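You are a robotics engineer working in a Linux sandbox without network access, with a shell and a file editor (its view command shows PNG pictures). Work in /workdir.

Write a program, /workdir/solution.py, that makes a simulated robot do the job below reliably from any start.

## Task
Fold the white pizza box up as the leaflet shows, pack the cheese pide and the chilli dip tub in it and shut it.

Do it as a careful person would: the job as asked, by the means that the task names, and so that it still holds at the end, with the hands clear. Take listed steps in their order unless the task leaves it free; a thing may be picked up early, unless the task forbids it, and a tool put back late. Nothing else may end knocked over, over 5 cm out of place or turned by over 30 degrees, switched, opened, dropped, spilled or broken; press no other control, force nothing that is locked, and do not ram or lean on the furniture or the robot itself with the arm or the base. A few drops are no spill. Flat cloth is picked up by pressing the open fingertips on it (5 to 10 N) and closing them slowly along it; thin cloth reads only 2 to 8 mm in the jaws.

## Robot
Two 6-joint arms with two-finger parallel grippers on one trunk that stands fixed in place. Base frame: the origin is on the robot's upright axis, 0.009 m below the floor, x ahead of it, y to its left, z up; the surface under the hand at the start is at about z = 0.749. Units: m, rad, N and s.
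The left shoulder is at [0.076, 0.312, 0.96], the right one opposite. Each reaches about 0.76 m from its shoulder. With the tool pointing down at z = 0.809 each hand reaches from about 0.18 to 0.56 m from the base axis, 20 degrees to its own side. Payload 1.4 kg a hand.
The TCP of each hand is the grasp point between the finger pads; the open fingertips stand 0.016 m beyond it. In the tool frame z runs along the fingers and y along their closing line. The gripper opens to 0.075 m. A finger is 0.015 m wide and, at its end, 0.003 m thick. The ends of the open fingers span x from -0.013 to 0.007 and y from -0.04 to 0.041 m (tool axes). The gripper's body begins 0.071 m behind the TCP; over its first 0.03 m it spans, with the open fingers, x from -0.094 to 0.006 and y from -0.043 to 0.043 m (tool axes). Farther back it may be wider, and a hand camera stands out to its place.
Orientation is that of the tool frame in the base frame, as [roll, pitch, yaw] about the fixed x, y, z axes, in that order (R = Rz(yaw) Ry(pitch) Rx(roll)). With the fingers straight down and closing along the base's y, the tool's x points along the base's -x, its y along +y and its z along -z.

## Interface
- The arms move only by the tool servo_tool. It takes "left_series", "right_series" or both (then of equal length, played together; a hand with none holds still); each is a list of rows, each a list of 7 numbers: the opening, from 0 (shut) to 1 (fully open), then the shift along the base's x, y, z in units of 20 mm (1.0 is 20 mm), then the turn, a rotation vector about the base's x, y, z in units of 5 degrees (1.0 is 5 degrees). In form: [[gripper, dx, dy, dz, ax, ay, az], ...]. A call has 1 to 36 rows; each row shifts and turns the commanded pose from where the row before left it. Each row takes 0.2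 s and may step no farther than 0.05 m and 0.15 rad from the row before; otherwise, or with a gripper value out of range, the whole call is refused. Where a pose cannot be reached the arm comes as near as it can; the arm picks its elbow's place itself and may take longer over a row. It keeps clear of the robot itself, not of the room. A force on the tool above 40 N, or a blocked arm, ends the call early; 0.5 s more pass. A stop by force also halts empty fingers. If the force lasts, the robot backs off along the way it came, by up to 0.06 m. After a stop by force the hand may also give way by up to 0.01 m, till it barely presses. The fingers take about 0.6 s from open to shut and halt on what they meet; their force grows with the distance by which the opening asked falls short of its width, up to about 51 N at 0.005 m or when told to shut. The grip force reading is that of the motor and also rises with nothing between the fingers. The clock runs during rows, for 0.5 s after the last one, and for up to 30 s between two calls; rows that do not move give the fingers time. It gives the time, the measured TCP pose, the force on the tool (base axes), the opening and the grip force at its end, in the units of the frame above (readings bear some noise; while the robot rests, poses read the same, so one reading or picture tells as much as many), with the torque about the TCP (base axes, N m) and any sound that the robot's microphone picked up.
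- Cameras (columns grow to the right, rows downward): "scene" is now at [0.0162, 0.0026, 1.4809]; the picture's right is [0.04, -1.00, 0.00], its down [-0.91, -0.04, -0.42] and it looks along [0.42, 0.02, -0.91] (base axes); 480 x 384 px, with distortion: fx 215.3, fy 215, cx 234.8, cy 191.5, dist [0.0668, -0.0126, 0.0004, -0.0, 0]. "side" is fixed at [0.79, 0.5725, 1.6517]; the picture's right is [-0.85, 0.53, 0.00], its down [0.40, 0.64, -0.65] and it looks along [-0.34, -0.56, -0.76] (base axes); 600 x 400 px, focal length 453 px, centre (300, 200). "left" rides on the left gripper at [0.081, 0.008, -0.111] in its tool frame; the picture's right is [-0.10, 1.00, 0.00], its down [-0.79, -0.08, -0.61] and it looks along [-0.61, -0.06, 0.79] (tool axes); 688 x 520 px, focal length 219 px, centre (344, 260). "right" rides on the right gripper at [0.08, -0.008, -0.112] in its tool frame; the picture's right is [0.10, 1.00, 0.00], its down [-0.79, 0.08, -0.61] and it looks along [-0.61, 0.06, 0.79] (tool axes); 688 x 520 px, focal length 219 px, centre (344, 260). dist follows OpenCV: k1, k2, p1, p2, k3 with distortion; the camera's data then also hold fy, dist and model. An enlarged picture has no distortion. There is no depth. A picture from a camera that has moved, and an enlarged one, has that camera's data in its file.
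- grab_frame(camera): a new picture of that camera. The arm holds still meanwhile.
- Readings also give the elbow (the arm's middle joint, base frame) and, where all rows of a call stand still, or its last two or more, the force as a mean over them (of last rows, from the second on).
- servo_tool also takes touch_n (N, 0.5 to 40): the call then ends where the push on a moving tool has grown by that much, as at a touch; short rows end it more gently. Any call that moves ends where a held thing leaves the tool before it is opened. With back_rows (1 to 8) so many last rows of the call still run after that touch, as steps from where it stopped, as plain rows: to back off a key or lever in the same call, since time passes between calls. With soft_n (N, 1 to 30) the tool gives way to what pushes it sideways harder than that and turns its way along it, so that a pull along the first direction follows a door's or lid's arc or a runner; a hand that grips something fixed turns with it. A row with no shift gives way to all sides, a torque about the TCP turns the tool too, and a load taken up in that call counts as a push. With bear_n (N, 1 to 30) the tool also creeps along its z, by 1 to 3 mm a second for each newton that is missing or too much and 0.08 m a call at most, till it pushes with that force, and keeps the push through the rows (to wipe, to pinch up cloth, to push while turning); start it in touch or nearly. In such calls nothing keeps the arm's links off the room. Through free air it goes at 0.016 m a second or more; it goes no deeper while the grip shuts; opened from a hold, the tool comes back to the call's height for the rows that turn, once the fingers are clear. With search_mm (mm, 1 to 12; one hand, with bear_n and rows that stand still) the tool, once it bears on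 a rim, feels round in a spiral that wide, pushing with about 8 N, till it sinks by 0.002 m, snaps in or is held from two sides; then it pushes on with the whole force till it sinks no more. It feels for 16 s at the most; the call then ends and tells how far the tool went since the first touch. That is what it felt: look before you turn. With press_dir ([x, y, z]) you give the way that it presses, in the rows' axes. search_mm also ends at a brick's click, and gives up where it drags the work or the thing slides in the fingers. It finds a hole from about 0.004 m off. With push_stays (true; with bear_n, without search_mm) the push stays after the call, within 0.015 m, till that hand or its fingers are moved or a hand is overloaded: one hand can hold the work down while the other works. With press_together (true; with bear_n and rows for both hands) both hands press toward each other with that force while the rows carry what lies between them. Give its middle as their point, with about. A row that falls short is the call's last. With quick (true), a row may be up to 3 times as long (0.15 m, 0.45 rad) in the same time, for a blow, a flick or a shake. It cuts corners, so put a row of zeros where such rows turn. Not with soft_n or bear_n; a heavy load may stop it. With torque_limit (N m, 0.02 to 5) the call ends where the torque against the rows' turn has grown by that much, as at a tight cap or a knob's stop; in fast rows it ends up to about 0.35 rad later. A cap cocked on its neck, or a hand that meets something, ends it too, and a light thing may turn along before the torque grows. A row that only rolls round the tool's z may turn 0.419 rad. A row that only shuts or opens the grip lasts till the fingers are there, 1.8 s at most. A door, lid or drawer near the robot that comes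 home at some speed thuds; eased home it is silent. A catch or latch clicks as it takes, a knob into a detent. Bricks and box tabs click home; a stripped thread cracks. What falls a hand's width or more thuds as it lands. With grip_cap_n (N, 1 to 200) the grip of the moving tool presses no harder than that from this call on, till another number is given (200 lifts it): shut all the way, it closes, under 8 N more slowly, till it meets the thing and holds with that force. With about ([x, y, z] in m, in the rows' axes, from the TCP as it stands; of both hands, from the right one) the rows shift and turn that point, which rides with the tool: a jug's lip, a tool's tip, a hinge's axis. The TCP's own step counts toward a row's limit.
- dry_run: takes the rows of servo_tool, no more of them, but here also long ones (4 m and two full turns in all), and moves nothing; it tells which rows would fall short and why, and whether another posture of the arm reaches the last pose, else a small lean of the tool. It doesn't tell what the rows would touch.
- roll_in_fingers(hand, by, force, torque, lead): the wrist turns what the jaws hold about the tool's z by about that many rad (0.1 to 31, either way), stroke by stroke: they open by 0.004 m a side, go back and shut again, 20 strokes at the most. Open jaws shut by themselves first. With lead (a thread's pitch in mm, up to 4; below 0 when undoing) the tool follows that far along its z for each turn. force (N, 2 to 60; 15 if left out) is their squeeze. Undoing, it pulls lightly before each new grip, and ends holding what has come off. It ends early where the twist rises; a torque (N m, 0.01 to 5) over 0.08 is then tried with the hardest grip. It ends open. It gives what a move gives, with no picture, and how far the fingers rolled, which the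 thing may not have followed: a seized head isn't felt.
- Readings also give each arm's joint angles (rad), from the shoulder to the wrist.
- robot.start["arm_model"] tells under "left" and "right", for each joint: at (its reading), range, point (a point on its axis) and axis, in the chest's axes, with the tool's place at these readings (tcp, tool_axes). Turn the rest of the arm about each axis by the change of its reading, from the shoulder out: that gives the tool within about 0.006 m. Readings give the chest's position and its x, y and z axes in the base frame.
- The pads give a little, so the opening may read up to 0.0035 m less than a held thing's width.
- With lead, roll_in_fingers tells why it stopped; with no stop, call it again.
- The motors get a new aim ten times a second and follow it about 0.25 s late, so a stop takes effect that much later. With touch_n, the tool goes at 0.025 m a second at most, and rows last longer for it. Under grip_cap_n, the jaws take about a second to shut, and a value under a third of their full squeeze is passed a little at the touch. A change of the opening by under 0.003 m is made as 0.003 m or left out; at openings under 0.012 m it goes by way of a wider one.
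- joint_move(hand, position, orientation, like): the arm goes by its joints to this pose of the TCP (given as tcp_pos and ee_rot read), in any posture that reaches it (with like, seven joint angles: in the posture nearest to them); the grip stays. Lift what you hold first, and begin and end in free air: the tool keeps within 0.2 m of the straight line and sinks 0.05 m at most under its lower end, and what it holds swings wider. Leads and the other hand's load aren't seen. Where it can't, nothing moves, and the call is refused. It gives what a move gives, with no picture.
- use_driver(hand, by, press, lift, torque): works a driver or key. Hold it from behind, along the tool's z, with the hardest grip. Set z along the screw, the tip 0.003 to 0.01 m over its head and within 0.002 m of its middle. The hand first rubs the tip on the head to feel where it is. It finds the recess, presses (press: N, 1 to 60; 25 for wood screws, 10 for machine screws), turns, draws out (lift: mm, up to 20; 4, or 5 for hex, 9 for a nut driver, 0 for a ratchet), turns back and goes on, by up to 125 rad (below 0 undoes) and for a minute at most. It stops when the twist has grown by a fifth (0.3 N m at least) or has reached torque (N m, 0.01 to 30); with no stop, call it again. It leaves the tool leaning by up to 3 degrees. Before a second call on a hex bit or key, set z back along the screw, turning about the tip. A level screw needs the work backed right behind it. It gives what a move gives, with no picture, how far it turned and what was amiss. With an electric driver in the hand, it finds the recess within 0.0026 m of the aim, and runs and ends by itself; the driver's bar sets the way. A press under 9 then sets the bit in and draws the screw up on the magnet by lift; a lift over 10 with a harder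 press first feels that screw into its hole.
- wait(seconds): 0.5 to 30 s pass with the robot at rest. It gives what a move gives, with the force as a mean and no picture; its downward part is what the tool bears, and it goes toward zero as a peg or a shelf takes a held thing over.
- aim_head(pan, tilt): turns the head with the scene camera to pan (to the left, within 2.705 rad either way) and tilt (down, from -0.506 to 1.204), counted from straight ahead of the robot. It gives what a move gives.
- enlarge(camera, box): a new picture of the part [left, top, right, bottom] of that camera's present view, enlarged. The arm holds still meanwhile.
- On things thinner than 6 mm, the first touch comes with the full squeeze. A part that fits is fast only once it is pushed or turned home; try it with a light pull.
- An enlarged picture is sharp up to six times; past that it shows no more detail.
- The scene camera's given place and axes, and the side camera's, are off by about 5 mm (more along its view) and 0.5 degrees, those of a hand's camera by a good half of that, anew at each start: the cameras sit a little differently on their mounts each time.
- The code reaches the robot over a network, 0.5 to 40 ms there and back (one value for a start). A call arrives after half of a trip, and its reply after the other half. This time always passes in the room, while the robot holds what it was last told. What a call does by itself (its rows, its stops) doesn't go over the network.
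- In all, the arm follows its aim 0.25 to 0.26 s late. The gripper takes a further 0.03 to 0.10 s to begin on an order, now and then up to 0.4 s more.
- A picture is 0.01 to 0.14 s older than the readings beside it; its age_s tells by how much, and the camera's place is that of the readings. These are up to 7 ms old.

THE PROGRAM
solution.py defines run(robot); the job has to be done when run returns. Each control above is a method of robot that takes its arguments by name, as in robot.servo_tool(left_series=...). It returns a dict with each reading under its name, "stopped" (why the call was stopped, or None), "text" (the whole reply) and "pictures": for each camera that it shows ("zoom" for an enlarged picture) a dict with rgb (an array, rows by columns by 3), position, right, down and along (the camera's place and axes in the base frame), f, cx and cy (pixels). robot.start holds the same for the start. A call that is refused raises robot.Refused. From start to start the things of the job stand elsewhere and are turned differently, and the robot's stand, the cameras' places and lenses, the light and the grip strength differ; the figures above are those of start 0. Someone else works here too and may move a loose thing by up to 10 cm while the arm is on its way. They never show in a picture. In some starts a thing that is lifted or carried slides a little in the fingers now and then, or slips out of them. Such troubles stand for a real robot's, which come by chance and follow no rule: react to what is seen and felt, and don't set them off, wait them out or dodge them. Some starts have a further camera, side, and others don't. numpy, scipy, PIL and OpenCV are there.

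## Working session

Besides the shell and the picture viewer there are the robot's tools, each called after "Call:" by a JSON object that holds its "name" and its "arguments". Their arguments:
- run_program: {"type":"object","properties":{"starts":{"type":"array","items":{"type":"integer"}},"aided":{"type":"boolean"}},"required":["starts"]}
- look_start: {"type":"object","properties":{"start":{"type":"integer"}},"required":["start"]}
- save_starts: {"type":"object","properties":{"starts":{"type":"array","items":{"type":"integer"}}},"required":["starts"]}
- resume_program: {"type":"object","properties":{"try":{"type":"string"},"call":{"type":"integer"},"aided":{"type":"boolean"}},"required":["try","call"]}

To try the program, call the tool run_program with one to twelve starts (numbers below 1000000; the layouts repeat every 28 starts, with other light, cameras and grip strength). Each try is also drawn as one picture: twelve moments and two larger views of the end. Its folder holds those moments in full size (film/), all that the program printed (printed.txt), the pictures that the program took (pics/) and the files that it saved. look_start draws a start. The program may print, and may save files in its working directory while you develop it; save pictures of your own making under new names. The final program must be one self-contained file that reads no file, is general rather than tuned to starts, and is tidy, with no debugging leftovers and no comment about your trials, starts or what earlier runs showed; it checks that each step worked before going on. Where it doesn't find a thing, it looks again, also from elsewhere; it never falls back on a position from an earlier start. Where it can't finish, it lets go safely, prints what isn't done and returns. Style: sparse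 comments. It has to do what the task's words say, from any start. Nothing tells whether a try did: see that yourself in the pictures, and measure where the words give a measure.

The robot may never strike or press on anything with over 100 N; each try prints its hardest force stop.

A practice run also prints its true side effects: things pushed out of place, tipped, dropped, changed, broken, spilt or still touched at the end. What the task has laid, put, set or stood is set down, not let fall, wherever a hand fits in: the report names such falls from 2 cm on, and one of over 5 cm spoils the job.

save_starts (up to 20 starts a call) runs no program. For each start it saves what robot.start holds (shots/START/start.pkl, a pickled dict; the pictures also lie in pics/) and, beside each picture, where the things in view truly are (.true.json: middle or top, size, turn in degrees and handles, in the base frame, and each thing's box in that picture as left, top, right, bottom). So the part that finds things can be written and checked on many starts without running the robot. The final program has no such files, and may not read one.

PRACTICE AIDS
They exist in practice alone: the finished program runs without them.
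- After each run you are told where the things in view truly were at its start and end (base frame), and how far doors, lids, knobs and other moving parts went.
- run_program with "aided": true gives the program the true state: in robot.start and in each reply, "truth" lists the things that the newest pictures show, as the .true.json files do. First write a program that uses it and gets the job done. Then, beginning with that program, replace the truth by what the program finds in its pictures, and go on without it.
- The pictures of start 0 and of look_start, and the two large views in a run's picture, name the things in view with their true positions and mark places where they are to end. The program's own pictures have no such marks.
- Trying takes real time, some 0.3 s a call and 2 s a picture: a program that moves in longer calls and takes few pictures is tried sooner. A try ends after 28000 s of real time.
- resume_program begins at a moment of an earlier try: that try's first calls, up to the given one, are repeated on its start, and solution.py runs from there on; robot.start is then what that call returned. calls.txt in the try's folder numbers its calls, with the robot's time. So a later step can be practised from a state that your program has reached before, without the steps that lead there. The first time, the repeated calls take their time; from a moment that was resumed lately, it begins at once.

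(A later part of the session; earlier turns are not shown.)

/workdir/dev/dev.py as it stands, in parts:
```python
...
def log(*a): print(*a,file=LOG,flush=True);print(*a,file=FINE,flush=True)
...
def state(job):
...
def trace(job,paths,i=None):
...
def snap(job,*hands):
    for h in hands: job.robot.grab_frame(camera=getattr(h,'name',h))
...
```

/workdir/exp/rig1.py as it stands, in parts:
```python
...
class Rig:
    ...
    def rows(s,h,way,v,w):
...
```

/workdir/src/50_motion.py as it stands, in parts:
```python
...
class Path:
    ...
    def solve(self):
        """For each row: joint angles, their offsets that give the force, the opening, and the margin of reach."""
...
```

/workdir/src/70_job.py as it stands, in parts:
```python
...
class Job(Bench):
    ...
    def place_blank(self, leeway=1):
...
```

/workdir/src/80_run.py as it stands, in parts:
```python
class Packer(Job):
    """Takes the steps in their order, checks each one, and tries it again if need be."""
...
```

View /workdir/runs/109_start366/film.png

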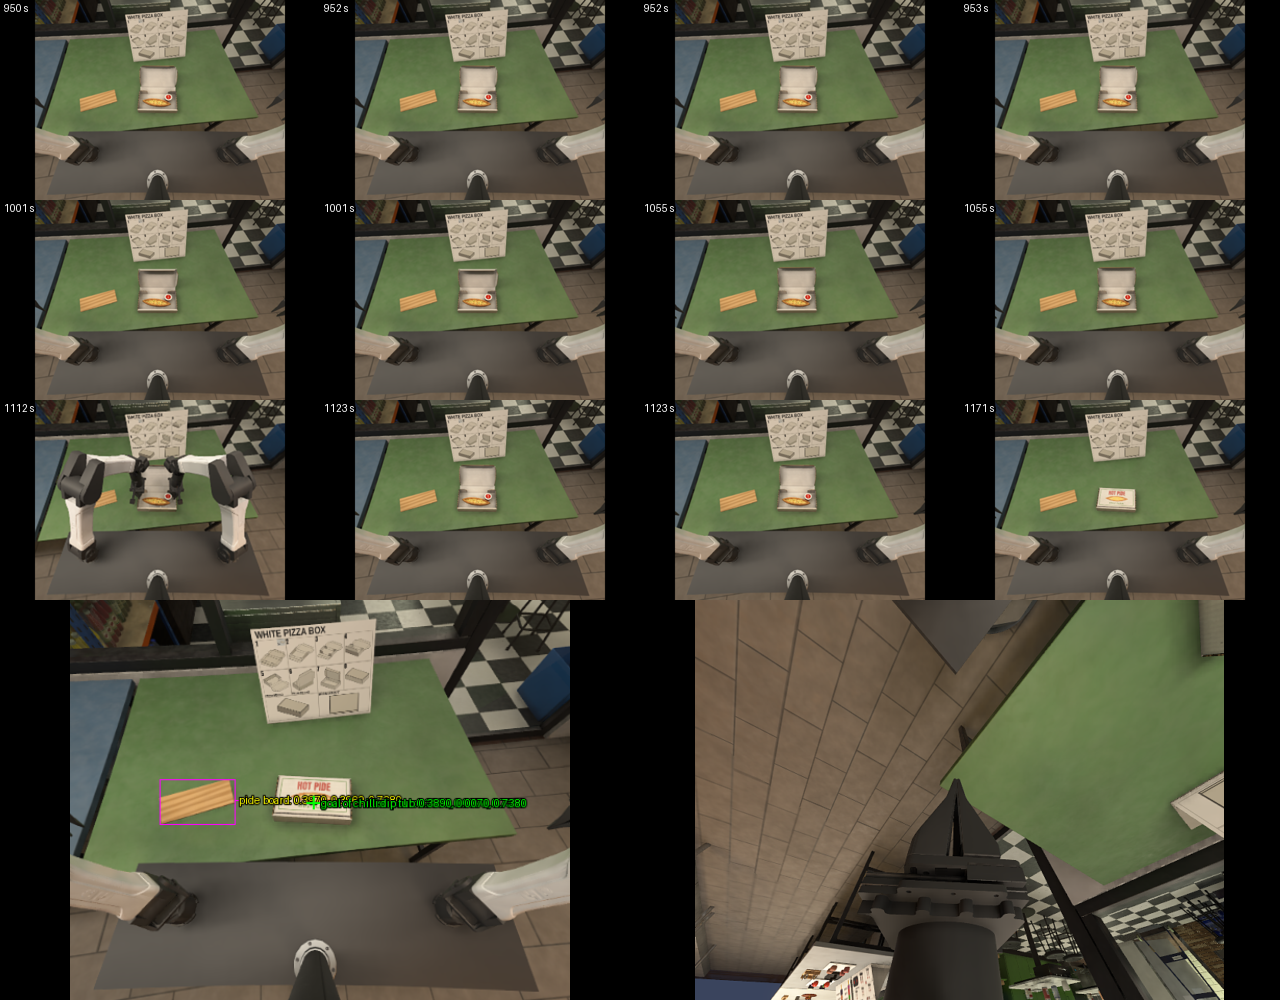

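```bash
cd /workdir && cut -c1-240 runs/104_start354/log.txt | head -70; sed -n 60,100p runs/104_start354/calls.txt | cut -c1-200; ls runs | tail -20
```

```text
== CP 4 find the flat box t 4 real 4
    plan left 68 #0
    sight left 329 331 3.1
    plan left 48 #0
    sight left 309 309 2.3
    plan left 32 #0
    sight left 400 400 2.4
    plan left 65 #0
    sight left 240 240 3.3
    plan left 87 #0
    sight left 326 325 1.2
    plan left 5 #3
    sight left 369 375 0.5
    plan left 73 #0
    sight left 304 304 0.8
    plan left 70 #0
    sight left 340 343 2.3
    plan left 70 #0
    sight left 372 371 1.0
    plan left 86 #0
    sight left 283 283 0.7
    plan right 51 #0
    sight right 340 339 7.0
    plan right 50 #0
    sight right 432 433 3.7
    plan right 26 #0
    sight right 365 366 3.3
    plan right 46 #0
    sight right 331 332 3.7
    plan right 94 #0
    sight right 419 418 2.9
    plan right 24 #0
    sight right 325 324 0.6
    plan right 73 #0
    sight right 406 403 1.4
    plan right 53 #0
    sight right 304 303 1.8
    plan right 64 #0
    sight right 238 237 0.9
    plan right 104 #0
    sight right 318 318 1.3
== CP 66 find the box with the hands t 103 real 69
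   found tub [ 343. -120.] 0 [0. 0.] 70.0 0
    plan right 7 #0
   found tub [ 342. -120.] 0 [-2.  0.] 70.0 0
     r.down (344 -118 751) e(1 2 3) F(0 0 -2) 
     r.grip (344 -119 750) e(1 1 1) F(0 0 -1) g47 
   take 46.8 7.0
     r.lift (341 -121 755) e(-2 -1 -5) F(0 0 3) g47 
     r.carry (283 -291 765) e(-2 -1 1) F(0 0 -1) g47 
     r.lower (287 -289 748) e(2 1 3) F(0 0 -3) g47 
     r.leave (284 -291 820) e(-1 -1 -1) F(0 0 1) 
  goal [0.38 0.  ] -89.99999999999999 miss [ -29. -117.] 5.0
    plan right 14 #0
    plan left 12 #8
    sight right 375 375 0.7
     l.press (263 423 3) e(3 2 0) F(0 0 -8) r.press (21 401 4) e(-4 3 1) F(0 0 -8) 
   !! 84 stopped in row 11 (right hand): the force on the tool passed its limit at 40 N (the readings are from after the stop); the commanded pose is now the measured one
ERROR Failed('the arm stopped short: stopped in row 11 (right hand): the force on the tool passed its limit at 40 N (the readings are from after the stop); the commanded pose is now the measured one') [('place_blank', 1231), ('play', 831), 
   look 92 491/491 [387.  50.] -93 [-2.  0.]
AGAIN lay the box ready
   found tub [ 288. -292.] 0 [1. 0.] 40.0 0
  goal [0.38 0.  ] -89.99999999999999 miss [ -7. -50.] 3.0
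    plan right 14 #0
    plan left 14 #0
    sight right 391 395 0.6
     l.press (192 396 3) e(-1 0 0) F(0 0 -7) r.press (92 424 4) e(-4 1 1) F(0 0 -7)  box+[-23 -67   0   1   0]
     l.drag (144 381 3) e(1 1 0) F(-3 -1 -7) r.drag (139 425 4) e(-4 0 1) F(3 0 -8)  box+[ -7 -39   0   2   0]
     l.leave (145 378 41) e(2 -2 -4) F(0 0 2) r.leave (144 423 41) e(1 -2 -4) F(0 0 2) 
   look 102 491/491 [380.  12.] -92 [-2.  1.]
60 92.9 s servo_tool
61 93.9 s wait
62 93.9 s grab_frame
63 96.7 s servo_tool
64 97.7 s wait
65 97.7 s grab_frame
66 102.7 s servo_tool
67 102.7 s grab_frame
68 102.8 s enlarge
69 107.6 s servo_tool
70 108.6 s wait
71 108.7 s grab_frame
72 110.7 s servo_tool
73 113.2 s servo_tool
74 115.2 s wait
75 116.2 s servo_tool
76 119.3 s servo_tool
77 120.8 s servo_tool
78 123.4 s servo_tool
79 126.7 s servo_tool
80 132.3 s servo_tool
81 133.3 s wait
82 133.3 s grab_frame
83 136.1 s servo_tool
84 138.8 s servo_tool
85 140.9 s servo_tool
86 144.5 s servo_tool
87 145.2 s joint_move
88 149.6 s servo_tool
89 150.3 s joint_move
90 150.3 s enlarge
91 150.8 s grab_frame
92 151.3 s enlarge
93 151.6 s grab_frame
94 151.6 s enlarge
95 156.9 s servo_tool
96 157.9 s wait
97 157.9 s grab_frame
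98 160.7 s servo_tool
99 162.2 s servo_tool
100 163.8 s servo_tool
102_start353
103_start354
103_start355
103_start357
103_start358
103_start359
103_start360
103_start361
103_start362
103_start363
103_start364
103_start365
103_start366
104_start354
104_start366
105_start366
106_start366
107_start366
108_start366
109_start366
```

```bash
cd /workdir && cat src/20_arm.py src/50_motion.py; cat dev/dev.py
```

```text
class Arm:
    """Kinematics and shape of one arm, as its motors read it and as it truly stands."""

    OFFSET, UPPER, FORE, CRANK, LINK = 0.02, 0.264, 0.2522, 0.2401, 0.074
    KNUCKLE = mm(-44, 0, -166.3)
    # Errors: joint zeros, joint sag per N m, shoulder mount, camera mount.
    USUAL = np.r_[[0] * 6, 0.001, 0.0015, 0.008, 0.013, [0] * 12]
    SPREAD = np.r_[[0.05] * 6, 0.002, 0.003, 0.006, 0.006, [0.008] * 3, [0.015] * 3, [0.003] * 3, [0.006] * 3]

    def __init__(self, start, name):
        model = start["arm_model"][name]
        self.name = name
        self.side = 1 if name == "right" else -1
        self.shoulder = np.r_[model["point"][0][:2], start["chest position"][2]]
        self.limits = np.delete(model["range"], 2, axis=0)
        self.errors = self.USUAL.copy()
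        self.sightings = []

    def chain(self, q):
        """The tool's pose, and a point and the direction of each joint's axis."""
        q1, q2, q3, q4, q5, q6 = np.moveaxis(np.asarray(q)[..., None], -2, 0)
        out = heading(-q1[..., 0])
        across = np.cross(EZ, out)

        def link(angle):
            return out * np.sin(angle) + EZ * np.cos(angle)

        pitch = q2 + q3 + q4
        root = self.shoulder + self.OFFSET * out
        elbow = root + self.UPPER * link(q2)
        wrist = elbow + self.FORE * link(q2 + q3 - self.CRANK)
        knuckle = wrist + self.LINK * link(pitch)
        swing = link(pitch - np.pi / 2)
        z = link(pitch) * np.sin(q5) - across * np.cos(q5)
        x = np.cross(z, swing) * np.sin(q6) - swing * np.cos(q6)
        R = np.stack([x, np.cross(z, x), z], -1)
        points = np.stack([self.shoulder + 0 * out, root, elbow, wrist, knuckle, knuckle], -2)
        axes = np.stack([0 * out - EZ, across, across, across, swing, -z], -2)
        return frame(R, knuckle - R @ self.KNUCKLE), points, axes

    def solve(self, T):
        """Joint angles for a pose as read, and their margin (negative out of reach)."""
        x, z = T[..., :3, 0], T[..., :3, 2]
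        knuckle = apply(T, self.KNUCKLE) - self.shoulder
        out = heading(bearing(knuckle))
        q5 = np.arccos(np.clip(dot(z, np.cross(out, EZ)), -1, 1))
        pitch = np.arctan2(dot(z, out), z[..., 2]) % (2 * np.pi)
        reach = dot(knuckle, out) - self.OFFSET - self.LINK * np.sin(pitch)
        height = knuckle[..., 2] - self.LINK * np.cos(pitch)
        stretch = (reach ** 2 + height ** 2 - self.UPPER ** 2 - self.FORE ** 2) / (2 * self.UPPER * self.FORE)
        bend = np.arccos(np.clip(stretch, -1, 1))
        q2 = np.arctan2(reach, height) - np.arctan2(self.FORE * np.sin(bend), self.UPPER + self.FORE * np.cos(bend))
        q3 = bend + self.CRANK
        swing = EZ * np.sin(pitch)[..., None] - out * np.cos(pitch)[..., None]
        q6 = np.arctan2(dot(x, np.cross(z, swing)), -dot(x, swing))
        q = np.stack([-bearing(knuckle), q2, q3, pitch - q2 - q3, q5, q6], -1)
        margin = np.minimum(q - self.limits[:, 0], self.limits[:, 1] - q).min(-1)
        return q, np.minimum(margin, 2 * (0.95 - stretch))

    def load(self, q):
        T, p, axes = self.chain(q)
        p = np.moveaxis(p, -2, 0)
        centres = [(p[1] + p[2]) / 2, (p[2] + p[3]) / 2, p[4] + 0.04 * axes[..., 4, :],
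                   p[4] + 0.035 * T[..., :3, 2], p[4] + 0.075 * T[..., :3, 2]]
        parts = list(zip([12.7, 9.8, 4.4, 3.9, 6.9], centres))
        levers = np.stack([sum(w * (c - p[j]) for w, c in parts[j - 1:]) for j in range(1, 5)], -2)
        return np.cross(levers, axes[..., 1:5, :])[..., 2]

    def true_pose(self, q, errors=None):
        e = self.errors if errors is None else errors
        bent = q + e[:6]
        bent[..., 1:5] += e[6:10] * self.load(q)
        mount = frame(np.eye(3), self.shoulder)
        return mount @ twist(e[10:16]) @ inverse(mount) @ self.chain(bent)[0]

    def joints_for(self, goal):
        """Joint readings at which the tool truly has this pose, and their margin."""
        asked = goal
        for _ in range(4):
            q = self.solve(asked)[0]
            asked = goal @ inverse(self.true_pose(q)) @ self.chain(q)[0]
        return self.solve(asked)

    def calibrate(self):
        """Fit the errors to the sightings: (joints, camera on tool, box in camera, true box, weights)."""
        q, mounts, seen, true, weights = map(np.array, zip(*self.sightings))

        def residuals(x):
            e = self.USUAL + x * self.SPREAD
            misses = difference(self.true_pose(q, e) @ mounts @ twist(e[16:]) @ seen, true)
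            return np.r_[(np.einsum("nij,nj->ni", weights, misses) * trust[:, None]).ravel(), x]

        trust = np.ones(len(q))
        x = (self.errors - self.USUAL) / self.SPREAD
        for _ in range(4):
            fit = least_squares(residuals, x, max_nfev=4)
            x = fit.x
            misses = norm(fit.fun[:-len(x)].reshape(-1, 6), axis=1) / trust
            trust = 1 / np.hypot(1, misses / max(3, np.median(misses)))
        self.errors = self.USUAL + x * self.SPREAD

    def balls(self, q, gaps):
        """Balls that fill the arm at each posture: centres, radii, and height above the fingertips."""
        rows = []
        for finger in (1, -1):
            for z, back, r in ((14, -8, 2), (7, -11, 3), (0, -14, 4), (-8, -18, 5), (-17, -23, 6), (-30, -32, 8),
                               (-45, -48, 11), (-60, -92, 12)):
                rows += [(x, finger * r, z, r, finger) for x in np.linspace(6 - r, back + r, 3 if z > -50 else 5)]
        rows += [(x, y, -83, 12, 0) for x in np.linspace(-6, -82, 4) for y in (-31, 0, 31)]
        rows += [(-44, 0, z, 30, 0) for z in np.linspace(-110, -175, 4)]
        rows += [(x, -self.side * x / 10, -125, 7, 0) for x in range(0, 71, 14)] + [(90, -9 * self.side, -123, 18, 0)]
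        rows = np.array(rows, float)
        T, p, axes = self.chain(q)
        true = self.true_pose(q)
        hand = apply(true[:, None], MM * rows[:, :3] + np.multiply.outer(np.outer(gaps, rows[:, 4]) / 2, EY))
        hump = p[:, 2] + 0.05 * np.cross(unit(p[:, 3] - p[:, 2]), axes[:, 2])
        links = [p[:, 4] + s * axes[:, 4] for s in (0.04, 0.06)] + [p[:, 3] + s * axes[:, 3] for s in (-0.015, 0.015)]
        links += list(np.linspace(p[:, 3], hump, 8)) + list(np.linspace(p[:, 2], p[:, 1], 7)[:4])
        links = apply((true @ inverse(T))[:, None], np.stack(links, 1))
        count = links.shape[1]
        return (np.concatenate([hand, links], 1), MM * np.r_[rows[:, 3], [30] * count],
                MM * np.r_[16 - rows[:, 2], [250] * count])


OPEN = 75
FINGERTIP = 0.016
STIFFNESS = np.array([80, 80, 80, 10, 10, 10.0])
FLEX = 0.001 * np.array([1, 1, 1.5, 9, 13, 13])
Row = namedtuple("Row", "part point rotation gap force edge")


def attitude(spin=0, out=0, back=0, yaw=0):
    """The right hand's rotation: fingers down, camera to the front; spun, leant to the front and outward, yawed."""
    down = np.array([[0, -1, 0], [-1, 0, 0], [0, 0, -1.0]])
    return turn(EZ * rad(yaw)) @ turn(EY * rad(out)) @ turn(EX * rad(back)) @ turn(EZ * rad(spin)) @ down


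class Path:
    """The way of a fingertip (finger 1 or -1) or of the middle between both (0), in mm from an origin.

    It is written for the box's right side and mirrored for its left."""

    def __init__(self, hand, origin, finger=0, side=None, rows=()):
        self.hand, self.origin, self.finger, self.side = hand, origin, finger, side or hand.side
        self.rows, self.axes = list(rows), origin[:3, :3] * [self.side, 1, 1]

    def to(self, point=None, rotation=None, gap=None, force=None, edge=None, part=None, speed=80):
        goal = Row(part, point, rotation, gap, force, edge)
        last = self.rows[-1] if self.rows else Row("start", point, rotation, gap, (0, 0, 0), edge or 0)
        goal = Row(*(a if b is None else b for a, b in zip(last, goal)))
        spin = rotvec(goal.rotation @ last.rotation.T)
        way = max(norm(np.subtract(goal.point, last.point)), 100 * norm(spin), abs(goal.gap - last.gap) / 2)
        count = int(np.ceil(max(way / (0.2 * speed), norm(np.subtract(goal.force, last.force)) / 5, 1)))
        for t in np.arange(1, count + 1) / count:
            point, gap, force, edge = (np.multiply(last[i], 1 - t) + np.multiply(goal[i], t) for i in (1, 3, 4, 5))
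            self.rows.append(Row(goal.part, point, turn(t * spin) @ last.rotation, gap, force, edge))
        return self

    def pick(self, rows):
        return Path(self.hand, self.origin, self.finger, self.side, rows)

    def __getitem__(self, part):
        return self.pick([row for row in self.rows if row.part == part])

    def undoing(self, *parts):
        return self.pick([row for row in self.rows[::-1] if row.part in parts])

    def solve(self):
        """For each row: joint angles, their offsets that give the force, the opening, and the margin of reach."""
        _, points, rotations, gaps, forces, edges = map(np.array, zip(*self.rows))
        points = self.origin[:3, 3] + MM * points @ self.axes.T
        rotations = self.axes @ rotations * [1, self.side, 1]
        tips = np.c_[MM * edges, -self.side * self.finger * MM * gaps / 2, np.full(len(gaps), FINGERTIP)]
        q, margin = self.hand.joints_for(frame(rotations, points) @ frame(np.eye(3), -tips))
        tool, pivots, joint_axes = self.hand.chain(q)
        push = dot(np.cross(joint_axes, apply(tool, tips)[:, None] - pivots), (forces @ self.axes.T)[:, None])
        push *= 1 / STIFFNESS + FLEX
        return q, push, MM * gaps, np.minimum(margin, self.hand.solve(self.hand.chain(q + push)[0])[1])


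class Hand(Arm):
    """An arm with its present readings and orders."""

    def __init__(self, start, name):
        super().__init__(start, name)
        self.read(start)
        self.aim, self.opening, self.trim = self.q, self.gap, np.zeros(6)
        self.astray, self.gains = False, (1, 1, 1)
        self.mount = inverse(self.chain(self.q)[0]) @ View(start["pictures"][name]).given
        self.home = self.solve(frame(attitude(-90 - 50 * self.side), self.shoulder + mm(150, -210 * self.side, 20)))[0]

    def read(self, reply):
        rotation = Rotation.from_euler("xyz", reply[self.name + "_ee_rot"]).as_matrix()
        self.q = self.solve(frame(rotation, reply[self.name + "_tcp_pos"]))[0]
        self.gap, self.squeeze = reply[self.name + "_finger_gap"], reply[self.name + "_finger_force"]

    def bent(self):
        return self.q - FLEX * STIFFNESS * (self.aim - self.q)

    def pose(self):
        return self.true_pose(self.bent())

    def tip(self):
        return apply(self.pose(), FINGERTIP * EZ)

    def force(self):
        """The push of the fingertips, from how far each joint trails its aim."""
        tool, pivots, axes = self.chain(self.q)
        friction = np.array([0.7, 1.2, 1.2, 0.12, 0.1, 0.06])
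        levers = np.cross(axes, apply(tool, FINGERTIP * EZ) - pivots) / friction[:, None]
        return np.linalg.lstsq(levers, STIFFNESS * (self.aim - self.q) / friction, rcond=None)[0]

    def check_card(self):
        if self.gap < 0.0008:
            raise Failed("the card is not in the %s hand" % self.name)

    def rows_to(self, aims, gaps):
        poses = self.chain(np.r_[[self.aim], aims])[0]
        steps = difference(poses[1:], poses[:-1]) / np.repeat([0.02, rad(5)], 3)
        return np.c_[np.clip(gaps / (MM * OPEN), 0, 1), steps]


def off_trunk(hand, q, gaps):
    """How far the arm keeps from the plate that it stands on, both truly and as its motors read it."""
    centres, radii, _ = hand.balls(q, gaps)
    as_read = apply((hand.chain(q)[0] @ inverse(hand.true_pose(q)))[:, None], centres)
    beyond = np.maximum(np.r_[centres + mm(12, 0, 0), as_read] - hand.shoulder - mm(90, 0, -75), 0)
    return np.hypot(beyond[..., 0], beyond[..., 2]) - radii - 0.016


class Room:
    """What the arms have to keep clear of."""

    def __init__(self, table, points, arms=()):
        self.table, self.tree = table, cKDTree(points)
        self.arms = [(cKDTree(c[:, r == size].reshape(-1, 3)), size) for c, r, _ in arms for size in np.unique(r)]

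    def slack(self, hand, q, gaps, touching=0.0):
        """The least room to spare on the way through these postures; so much of the fingers' ends may touch things."""
        states = np.c_[q, gaps]
        way = np.r_[0, np.cumsum(norm(np.diff(states, axis=0) * [0.45, 0.35, 0.3, 0.2, 0.15, 0.1, 0.5], axis=1) + 1e-6)]
        states = between(states, way, np.r_[way[::-2], np.arange(0, way[-1], 0.015)])
        q, gaps = states[:, :6], states[:, 6]
        centres, radii, heights = hand.balls(q, gaps)
        body = heights > touching
        near = np.minimum(self.tree.query(centres[:, body], distance_upper_bound=0.07)[0], centres[:, body, 2] - self.table)
        slacks = [near - radii[body] - 0.002, off_trunk(hand, q, gaps)]
        slacks += [tree.query(centres, distance_upper_bound=0.1)[0] - radii - size - 0.024 for tree, size in self.arms]
        return min(s.min() for s in slacks)

    def best(self, paths, touching=0.02, enough=0.006, part=None):
        """The first of these paths that leaves enough room (in one part, if named), or else the roomiest."""
        best, most = None, -0.003
        paths = numbered(paths)  #dev
        for path in paths:
            q, push, gaps, margin = (path[part] if part else path).solve()
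            slack = 0.1 * (margin.min() - 0.06)
            if slack > most:
                slack = min(slack, off_trunk(path.hand, q + push, gaps).min(), self.slack(path.hand, q, gaps, touching))
            if slack > most:
                best, most = path, slack
            if slack >= enough:
                break
        if best is None:
            why(self, touching)  #dev
            raise Failed("no way for the hand within reach")
        log("    plan", best.hand.name, round(most * 1000), "#%d" % best.number)  #dev
        return best


def sweep(path):
    q, push, gaps, _ = path.pick(path.rows[::-2]).solve()
    return path.hand.balls(np.r_[q, q + push], np.r_[gaps, gaps])


def padded(rows, count):
    return rows[np.minimum(np.arange(count), len(rows) - 1)]


class Rig:
    """Moves both arms."""

    def __init__(self, robot):
        self.robot = robot
        self.left, self.right = self.hands = [Hand(robot.start, name) for name in ("left", "right")]
        self.clicks = 0

    def other(self, hand):
        return self.left if hand is self.right else self.right

    def call(self, tool, **arguments):
        reply = getattr(self.robot, tool)(**arguments)
        for hand in self.hands:
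            hand.read(reply)
        self.clicks += "".join(re.findall(r"heard:.*", reply["text"])).count("click")
        return reply

    def send(self, orders, **options):
        """Play joint aims and openings, given for each hand that moves."""
        count = max(len(aims) for aims, _ in orders.values())
        orders = {hand: np.c_[np.r_[[hand.aim], padded(aims, count)], np.r_[hand.opening, padded(gaps, count)]]
                  for hand, (aims, gaps) in orders.items()}
        rows = np.array([hand.rows_to(o[1:, :6], o[1:, 6]) for hand, o in orders.items()])
        splits = 1 + np.maximum(norm(rows[..., 1:4], axis=-1) / 2.3, norm(rows[..., 4:], axis=-1) / 1.6).max(0) // 1
        times = np.concatenate([i + np.arange(1, n + 1) / n for i, n in enumerate(splits)])
        for chunk in np.array_split(times, -(-len(times) // 36)):
            parts = {hand: between(o, range(count + 1), chunk) for hand, o in orders.items()}
            series = {hand.name + "_series": hand.rows_to(p[:, :6], p[:, 6]).tolist() for hand, p in parts.items()}
            reply = self.call("servo_tool", **series, **options)
            for hand, part in parts.items():
                hand.aim, hand.opening = part[-1, :6], part[-1, 6]
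            if reply["stopped"] or "out of reach" in reply["text"]:
                rest = {hand: (np.array([hand.aim]), np.array([hand.opening])) for hand in self.hands}
                for hand in self.hands if reply["stopped"] else parts:
                    hand.aim = hand.q
                slip = re.search(r"row (\d+).*held thing left", reply["stopped"] or "")
                if not slip:
                    for hand in parts:
                        hand.trim, hand.astray = np.zeros(6), True
                    raise Failed("the arm stopped short: %s" % (reply["stopped"] or "out of reach"))
                first = int(np.ceil(chunk[min(int(slip[1]), len(chunk)) - 1]))
                return self.send({**rest, **{hand: (o[first:, :6], o[first:, 6]) for hand, o in orders.items()}})

    def play(self, *paths, leeway=0.022, **options):
        """Play paths together, and check that the hands get there; they may trail where they fold or drag."""
        orders, goals = {}, {}
        for path in paths:
            hand, (q, push, gaps, _) = path.hand, path.solve()
            orders[hand] = (q + push + np.outer(0.5 ** np.arange(1, len(q) + 1), hand.trim), gaps)
            goals[path], hand.trim = apply(hand.true_pose(q[-1]), FINGERTIP * EZ), np.zeros(6)
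        self.send(orders, **options)
        trace(self, paths)  #dev
        for path, goal in goals.items():
            if norm(path.hand.tip() - goal) > (0.05 if path.rows[-1].part in ("fold", "drag") else leeway):
                raise Failed("the %s hand is held up" % path.hand.name)

    def clamp(self, hand, thickness):
        """Pinch card with the whole force; fingers that halt short of its thickness open a little and shut again."""
        for attempt in range(8):
            for gap in [hand.gap + 0.004, 0] if attempt else [0]:
                self.send({hand: (np.array([hand.aim]), np.array([gap]))}, grip_cap_n=200)
            log("     clamp", hand.squeeze, hand.gap, state(self))  #dev
            if hand.squeeze > 36 - 2 * attempt and hand.gap < thickness:
                break
        hand.check_card()

    def follow(self, path, most):
        """Play row by row, pushing harder (up to so many newtons) while the hand lags. Tells if it got to the end."""
        hand, (q, push, gaps, _) = path.hand, path.solve()
        i = stalls = extra = 0
        while i < len(q) and stalls < 8:
            force = path.axes @ path.rows[i].force
            extra = np.clip(extra, -norm(force), most - norm(force))
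            hand.trim = push[i] * extra / norm(force)
            self.send({hand: (np.clip([q[i] + push[i] + hand.trim], *(hand.limits + [0.02, -0.02]).T), gaps[[i]])})
            trace(self, [path], i)  #dev
            lag = (apply(hand.true_pose(q[i]), FINGERTIP * EZ) - hand.tip()) @ unit(force) / MM
            extra += np.clip((0.35 + 0.15 * stalls) * lag, -3, 3)
            i, stalls = (i + 1, 0) if lag < (1.5 if i < len(q) - 1 else 0.8) else (i, stalls + 1)
        trace(self, [path])  #dev
        return i >= len(q) - 1

    def route(self, hand, goal, gap, room):
        """Joint aims from where the hand is to a posture, over the things in the room."""
        def raised(q, rise, retreat):
            T = hand.chain(q)[0]
            inward = unit((hand.shoulder - T[:3, 3]) * [1, 1, 0])
            for back in np.arange(retreat, 0.2, 0.02):
                via, margin = hand.solve(nudged(T, np.r_[rise * EZ + back * inward, 0, 0, 0]))
                if rise and margin > 0.04:
                    return via
            return q

        best, most = None, -np.inf
        for rise, retreat in product((0, 0.04, 0.08, 0.13, 0.2), (0, 0.06)):
            ends = [q if norm(q - hand.home) < 0.1 else raised(q, rise, retreat) for q in (hand.aim, goal)]
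            corners = [hand.aim, *ends, goal]
            legs = [np.linspace(a, b, 1 + int(np.ceil(abs((b - a) * [12, 12, 12, 9, 9, 7.5]).max())))[1:]
                    for a, b in zip(corners, corners[1:])]
            aims = np.vstack(legs + [goal])
            slack = room.slack(hand, aims, np.full(len(aims), max(gap, hand.opening)))
            if slack > most + 0.002:
                best, most = aims, slack
            if slack > 0.012:
                break
        return best

    def travel(self, room, *paths, **options):
        """Bring each hand to where its path starts."""
        orders = {}
        for path in paths:
            q, _, gaps, _ = path["start"].solve()
            aims = self.route(path.hand, q[0], gaps[0], room)
            orders[path.hand] = (aims, np.linspace(path.hand.opening, gaps[0], len(aims) + 1)[1:])
        self.send(orders, **options)

    def park(self, room, *hands):
        away = [hand for hand in hands or self.hands if norm(hand.aim - hand.home) > 0.01]
        if away:
            self.send({hand: (self.route(hand, hand.home, 0, room), np.array([hand.opening])) for hand in away})
        for hand in away:
            if hand.astray:
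                T = hand.chain(hand.home)[0]
                self.call("joint_move", hand=hand.name, position=T[:3, 3].tolist(),
                          orientation=Rotation.from_matrix(T[:3, :3]).as_euler("xyz").tolist())
                hand.astray = False


import pickle,os,time,traceback,json,glob
np.set_printoptions(precision=3,suppress=True,linewidth=200)
LOG=open('log.txt','w');FINE=open('fine.txt','w')
def log(*a): print(*a,file=LOG,flush=True);print(*a,file=FINE,flush=True)
TRUE={'front wall':'front','wall top':'rim','inner wall':'inner','back wall':'back','right lid wing':'right wing','left lid wing':'left wing','lid flap':'flap'}
def short(n): return ''.join(w[0] for w in n.split()).upper().replace('E','') if ' ' in n else n
class Spy:
    def __init__(s,robot): s.robot=robot;s.start=robot.start;s.Refused=robot.Refused;s.n=0;s.T={};s.note(s.start)
    def note(s,r):
        s.fresh=set()
        if 'time_s' in r: s.r=r
        if 'zoom' in r.get('pictures',{}): s.zoom=r['pictures']['zoom']
        for t in r.get('truth') or []:
            n=t['name'].replace('white pizza box ','');s.T[TRUE.get(n,n)]=t;s.fresh.add(TRUE.get(n,n))
    def __getattr__(s,n):
        def f(**k):
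            s.n+=1;r=getattr(s.robot,n)(**k);s.note(r)
            extra=[l for l in r['text'].split('\n') if l and not l.startswith(('left_','right_','chest','head','time_s','left joints allow','right joints allow','stops so'))]
            if extra and n=='servo_tool': log('   !!',s.n,' | '.join(extra)[:260])
            return r
        return f
def state(job):
    T=job.robot.T;b=T.get('white pizza box')
    if not b: return ''
    was=job.__dict__.setdefault('shown',{});a=''
    for n in NAMES:
        if n in T and abs(T[n]['now']-was.get(n,0))>1.9: was[n]=T[n]['now'];a+=f" {short(n)}={T[n]['now']:.0f}"
    p=np.r_[np.array(b['centre'])*1000,b['yaw'],b['tilt']]
    if abs(p-was.setdefault('box',p)).max()>1.9: a+=f" box+{(p-was['box']).round().astype(int)}";was['box']=p
    return a
def trace(job,paths,i=None):
    out=[]
    for p in paths:
        h=p.hand;r=p.rows[-1 if i is None else min(i,len(p.rows)-1)];M=p.origin[:3,:3]*[p.side,1,1]
        at=(apply(h.pose(),[MM*r.edge,-p.side*p.finger*h.gap/2,FINGERTIP])-p.origin[:3,3])@M/MM
        I=lambda v:' '.join(str(int(x)) for x in np.round(v))
        out.append(f"{h.name[0]}.{r.part} ({I(at)}) e({I(at-r.point)}) F({I(h.force()@M)})"+(f" g{h.gap*1000:.0f}" if abs(h.gap/MM-r.gap)>1 else ''))
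    if i is None: log('    ',*out,state(job))
    else:
        keep=dict(job.__dict__.get('shown',{}));print('       ',i,*out,state(job),file=FINE);job.shown=keep
def compare(job,fit,view):
    T=job.robot.T;b=fit.box;t=T.get('white pizza box')
    log('   look',job.robot.n,f"{fit.count}/{len(b.outline(view.eye)[0])}",(b.centre[:2]*1000).round(),round(deg(b.yaw)),((b.centre-t['centre'])[:2]*1000).round() if t else '',*[f"{short(n)}={b[n]:.0f}"+(f"/{T[n]['now']:.0f}"+'?'*(n not in job.robot.fresh) if n in T else '') for n in NAMES if b[n]>10 or T.get(n,{}).get('now',0)>5])
def found(job,thing):
    t=job.robot.T.get({'tub':'chilli dip tub','pide':'cheese pide'}[thing.name]);P=job.places[thing]
    log('   found',thing.name,(P[:2,3]*1000).round(),round(deg(bearing(P[:3,0]))),*(((P[:2,3]-t['centre'][:2])*1000).round(),t['yaw'],t['tilt']) if t else '')
def keep_look(job,box,ranges):
    pickle.dump((job.robot.zoom,job.correction,job.gains,box.pose,box.angles,ranges,{k:v for k,v in job.robot.T.items()},job.robot.fresh),open(f'look{job.robot.n}.pkl','wb'))
def pack(job):
    d={k:v for k,v in job.__dict__.items() if k not in('robot','hands','left','right')}
    d['places']={k.name:v for k,v in job.places.items()}
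    for k,v in d.items():
        if isinstance(v,(Box,View,Plan)): d[k]=('obj',type(v).__name__,v.__dict__)
    return d,[h.__dict__ for h in job.hands],job.robot.n,job.robot.r['time_s']
def unpack(robot,f):
    d,H,n,_=pickle.load(open(f,'rb'));job=Packer.__new__(Packer);job.robot=robot;robot.n=n;job.clicks=0
    def make(c,dd): o=object.__new__(globals()[c]);o.__dict__.update(dd);return o
    for k,v in d.items(): setattr(job,k,make(*v[1:]) if isinstance(v,tuple) and len(v)==3 and isinstance(v[0],str) else v)
    job.places={dict(tub=TUB,pide=PIDE)[k]:v for k,v in d['places'].items()} if 'places' in d else {TUB:level(d['tub']-.032*EZ,0.)}
    job.left,job.right=job.hands=[make('Hand',h) for h in H];return job
def checkpoint(job,tag):
    pickle.dump(pack(job),open(f'cp{job.robot.n}_{job.robot.r["time_s"]:.0f}.pkl','wb'));log('== CP',job.robot.n,tag,'t',round(job.robot.r['time_s']),'real',round(time.time()-T0))
T0=time.time()
def oops():
    import sys;e=sys.exc_info()[1];log('ERROR',repr(e),[(f.name,f.lineno) for f in traceback.extract_tb(e.__traceback__)[2:]])
def run(robot):
    robot=Spy(robot);t=robot.start['time_s']
    if t>1:
        f=glob.glob(f'/workdir/runs/{FROM}_*.pkl')[0];log('resume',f);job=unpack(robot,f)
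    else: job=Packer(robot)
    try: script(job,t>1)
    except Exception: oops()
def snap(job,*hands):
    for h in hands: job.robot.grab_frame(camera=getattr(h,'name',h))
TRIED=[]
def numbered(paths):
    TRIED.clear()
    for i,p in enumerate(paths): p.number=i;TRIED.append(p);yield p
def why(room,touching,n=6):
    for p in TRIED[::max(1,len(TRIED)//n)|1]:
        rows=p.rows[::-2];q,push,g,m=p.pick(rows).solve();c,r,h=p.hand.balls(q,g);b=np.maximum(c-p.hand.shoulder-mm(90,0,-75),0);big=9*(h<=touching)
        D=dict(things=room.tree.query(c)[0]-r-.002+big,table=c[...,2]-room.table-r-.002+big,plate=np.hypot(b[...,0],b[...,2])-r-.016)
        if room.arms: D['arm']=np.min([t.query(c)[0]-r-s-.024 for t,s in room.arms],0)
        w=lambda d:np.unravel_index(d.argmin(),d.shape)
        log('  why',p.number,p.hand.name,*(['reach',round(m.min(),2),rows[m.argmin()].part,q[m.argmin()].round(2)] if m.min()<.1 else []),*[f"{k} {d.min()*1000:.0f} {rows[w(d)[0]].part} h{h[w(d)[1]]*1000:.0f}" for k,d in D.items() if d.min()<.004])
def from_step(job,first,last=None):
    """run work() from the step with this name (nth=..) on"""
    orig=job.achieve;st={'on':False}
    def ach(task,*a,**k):
        st["on"]|=task.endswith(first)
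        if st['on'] and last and last in task: raise Failed('stop here')
        if st['on']: orig(task,*a,**k)
    Packer.achieve_=Packer.achieve;orig=job.achieve_;Packer.achieve=lambda s,*a,**k:ach(*a,**k);job.work()
def by_rows(job,*parts):
    old=Packer.play
    def play(s,*paths,**k):
        if paths[0].rows[0].part in parts:
            for i in range(max(len(p.rows) for p in paths)): old(s,*[p.pick([p.rows[min(i,len(p.rows)-1)]]) for p in paths],**k)
        else: old(s,*paths,**k)
    Packer.play=play
```

```bash
cd /workdir && tools/build <<'E'
FROM='104_start354/cp66'
def script(job,resumed):
    old=Packer.play
    def play(s,*paths,**k):
        if paths[0].rows[0].part=='drag':
            for p in paths:
                q,push,g,m=p.solve()
                for r,a,b in zip(p.rows,q,push): log('      plan',p.hand.name,np.round(r.point),np.round(r.force,1),a,b)
            try: old(s,*paths,**k)
            finally:
                log(s.robot.r['text']); trace(s,paths); snap(s,'right','left','scene'); log(state(s))
        else: old(s,*paths,**k)
    Packer.play=play
    job.place_blank()
E
```

```text
(no output)
```

Call:
{"name": "resume_program", "arguments": {"try": "104_start354", "call": 66, "aided": true}}

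```text
start 354: the program ran to its end; ended at 162 s after 39 calls; force stops 0; side effects: none; picture: runs/110_start354/film.png
truly, at the start (base frame, m): white pizza box middle [0.412, 0.117, 0.738], turned -95.0 degrees; cheese pide middle [0.512, 0.446, 0.754], turned 29.0 degrees; white pizza box inside top [0.413, 0.117, 0.74], turned -95.0 degrees; chilli dip tub middle [0.343, -0.12, 0.753], turned 70.0 degrees; pide board middle [0.512, 0.446, 0.74], turned -59.0 degrees; white pizza box left front ear middle [0.327, 0.268, 0.738], turned to -0.0 degrees (shut 90.0, open 0.0); white pizza box left side middle [0.423, 0.261, 0.738], turned to 0.0 degrees (shut 90.0, open 0.0)
truly, at the end (base frame, m): white pizza box middle [0.381, 0.005, 0.738], turned -91.0 degrees; cheese pide middle [0.512, 0.446, 0.754], turned 29.0 degrees; white pizza box inside top [0.383, 0.005, 0.74], turned -91.0 degrees; chilli dip tub middle [0.288, -0.292, 0.753], turned 40.0 degrees; pide board middle [0.512, 0.446, 0.74], turned -59.0 degrees; white pizza box left front ear middle [0.286, 0.15, 0.738], turned to 0.1 degrees (shut 90.0, open 0.0); white pizza box right front ear middle [0.283, -0.138, 0.738], turned to 0.0 degrees (shut 90.0, open 0.0)
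truly, parts that move: white pizza box left front ear turns from 90 (shut) to 0 (open) degrees: -0 at the start, -0 to 0.1 on the way, 0.1 at the end; white pizza box left side turns from 90 (shut) to 0 (open) degrees: 0 at the start, 0 to 0 on the way, -0 at the end; white pizza box front wall turns from 90 (shut) to 0 (open) degrees: -0 at the start, -0 to -0 on the way, 0 at the end; white pizza box wall top turns from 90 (shut) to 0 (open) degrees: -0 at the start, -0 to -0 on the way, 0 at the end; white pizza box back wall turns from 90 (shut) to 0 (open) degrees: -0 at the start, -0 to -0 on the way, 0 at the end; white pizza box inner wall turns from 90 (shut) to 0 (open) degrees: -0 at the start, -0 to -0 on the way, -0 at the end; white pizza box left back ear turns from 90 (shut) to 0 (open) degrees: 0 at the start, 0 to 0.1 on the way, 0.1 at the end; white pizza box right side turns from 90 (shut) to 0 (open) degrees: 0 at the start, 0 to 0 on the way, -0 at the end
```

```bash
cd /workdir && cut -c1-260 runs/110_start354/log.txt | tail -70; ls runs/110_start354/pics
```

```text
left_tcp_pos: [0.3835, 0.1487, 0.7548]
left_ee_rot: [-2.948, 0.019, 3.094]
left_ft_force: [1.7, 2.2, 5.0]
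left_wrist_torque: [0.08, -0.05, -0.07]
left_finger_gap: 0.0
left_finger_force: 41.4
left_joint angles: [0.319, 0.709, 0.0, 1.831, 0.532, 1.389, 0.278]
left_elbow: [0.242, 0.2399, 1.1598]
right_tcp_pos: [0.3788, -0.1382, 0.7528]
right_ee_rot: [-3.086, 0.021, -2.346]
right_ft_force: [0.8, 1.9, 5.2]
right_wrist_torque: [0.11, -0.02, -0.02]
right_finger_gap: 0.0
right_finger_force: 31.0
right_joint angles: [0.525, 0.737, 0.0, 1.77, 0.6, 1.62, -0.271]
right_elbow: [0.2309, -0.201, 1.155]
left joints allow a turn about the tool's z of: [2.443, -1.745]
right joints allow a turn about the tool's z of: [2.443, -1.745]
chest position: [-0.0001, 0.0002, 0.9601]
chest axes: [[1.0, 0.0, 0.0001], [0.0, 1.0, -0.0001], [-0.0001, 0.0001, 1.0]]
head pan, tilt: [0.0, 1.098]
     l.drag (148 384 4) e(5 4 1) F(-4 -1 -8) r.drag (144 380 1) e(1 0 -2) F(3 -1 -6) 

     l.leave (147 381 41) e(4 1 -4) F(-1 0 1) r.leave (144 380 43) e(1 0 -2) F(0 0 1) 
   look 90 491/491 [386.  29.] -91 [-2. -0.]
   found tub [ 288. -292.] 0 [0. 0.] 40.0 0
  goal [0.38 0.  ] -89.99999999999999 miss [ -6. -29.] 1.0
    plan right 14 #0
    plan left 14 #0
    sight right 404 403 0.8
     l.press (171 435 3) e(0 2 0) F(0 0 -7) r.press (112 432 4) e(-3 3 1) F(0 0 -7) 
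      plan left [166. 432.   3.] [-2.7 -0.8 -7. ] [ 0.399  0.867  1.503  0.759  1.574 -0.43 ] [ 0.015  0.035  0.016 -0.037 -0.072  0.012]
      plan left [160. 430.   3.] [-2.7 -0.8 -7. ] [ 0.412  0.869  1.499  0.761  1.573 -0.416] [ 0.015  0.035  0.015 -0.038 -0.072  0.012]
      plan left [154. 428.   3.] [-2.7 -0.8 -7. ] [ 0.425  0.871  1.494  0.763  1.573 -0.403] [ 0.015  0.035  0.015 -0.039 -0.071  0.012]
      plan left [149. 427.   3.] [-2.7 -0.8 -7. ] [ 0.439  0.874  1.489  0.766  1.573 -0.39 ] [ 0.015  0.035  0.015 -0.04  -0.071  0.012]
      plan left [143. 425.   3.] [-2.7 -0.8 -7. ] [ 0.452  0.877  1.483  0.769  1.573 -0.376] [ 0.015  0.035  0.015 -0.042 -0.07   0.012]
      plan right [120. 428.   3.] [ 2.8 -0.4 -7. ] [-0.514  0.898  1.439  0.758  1.537  0.287] [ 0.013  0.042  0.028  0.025 -0.031  0.007]
      plan right [126. 428.   3.] [ 2.8 -0.4 -7. ] [-0.503  0.886  1.462  0.747  1.536  0.297] [ 0.013  0.042  0.027  0.025 -0.031  0.007]
      plan right [132. 427.   3.] [ 2.8 -0.4 -7. ] [-0.493  0.875  1.484  0.736  1.536  0.308] [ 0.013  0.042  0.027  0.024 -0.031  0.006]
      plan right [137. 426.   3.] [ 2.8 -0.4 -7. ] [-0.482  0.864  1.506  0.726  1.536  0.318] [ 0.013  0.041  0.027  0.023 -0.031  0.006]
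      plan right [143. 425.   3.] [ 2.8 -0.4 -7. ] [-0.471  0.853  1.527  0.716  1.535  0.329] [ 0.013  0.041  0.027  0.023 -0.031  0.006]
     l.drag (142 425 3) e(-1 0 0) F(-3 -1 -7) r.drag (139 426 4) e(-4 1 1) F(3 0 -8)  box+[ -7 -23   0   0   0]
time_s: 155.7
left_tcp_pos: [0.4261, 0.1379, 0.755]
left_ee_rot: [-3.133, 0.017, 2.314]
left_ft_force: [-0.8, 3.5, 5.1]
left_wrist_torque: [0.04, -0.04, -0.05]
left_finger_gap: 0.0
left_finger_force: 41.4
left_joint angles: [0.45, 0.878, 0.0, 1.484, 0.766, 1.557, -0.375]
left_elbow: [0.2609, 0.2029, 1.128]
right_tcp_pos: [0.4253, -0.1345, 0.7555]
right_ee_rot: [-3.098, 0.023, -2.339]
right_ft_force: [2.2, 4.0, 6.7]
right_wrist_torque: [0.02, 0.04, 0.01]
right_finger_gap: 0.0
right_finger_force: 31.7
right_joint angles: [0.475, 0.862, 0.0, 1.513, 0.73, 1.606, -0.328]
right_elbow: [0.2561, -0.1991, 1.1319]
left joints allow a turn about the tool's z of: [1.745, -2.443]
right joints allow a turn about the tool's z of: [2.443, -1.745]
chest position: [-0.0001, 0.0002, 0.9601]
chest axes: [[1.0, 0.0, 0.0002], [0.0, 1.0, -0.0001], [-0.0002, 0.0001, 1.0]]
head pan, tilt: [0.0, 1.098]
     l.drag (142 425 3) e(-1 0 0) F(-3 -1 -7) r.drag (139 426 4) e(-4 1 1) F(3 0 -8) 

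     l.leave (145 425 42) e(2 0 -3) F(0 0 1) r.leave (142 424 43) e(-1 -1 -2) F(0 0 1) 
   look 103 491/491 [379.   5.] -91 [-2.  0.]
   found tub [ 288. -292.] 0 [0. 0.] 40.0 0
  goal [0.38 0.  ] -89.99999999999999 miss [ 1. -5.] 1.0
084_scene.json
084_scene.png
085_zoom.json
085_zoom.png
089_right.json
089_right.png
103_right.json
103_right.png
107_right.json
107_right.png
108_left.json
108_left.png
109_scene.json
109_scene.png
112_zoom.json
112_zoom.png
113_scene.json
113_scene.png
114_zoom.json
114_zoom.png
117_right.json
117_right.png
121_right.json
121_right.png
122_left.json
122_left.png
123_scene.json
123_scene.png
126_zoom.json
126_zoom.png
127_scene.json
127_scene.png
128_zoom.json
128_zoom.png
```

```bash
cd /workdir && tools/final && awk 'length>130' solution.py | wc -l; grep -n '#dev\|log(\|pickle\|open(' solution.py; grep -n '#' solution.py; wc -l solution.py; python3 -m pyflakes solution.py 2>&1 | head; cp solution.py old/final_111.py; cp -r src old/src_111
```

```text
0
381:        self.paleness = np.log(b) - 2 * self.greenness
382:        brown = cv2.morphologyEx(cv2.GaussianBlur(np.log(r / b), (0, 0), 0.8), cv2.MORPH_TOPHAT, np.ones((7, 7)))
94:    # Errors: joint zeros, joint sag per N m, shoulder mount, camera mount.
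1859 solution.py
python3.13: No module named pyflakes
```

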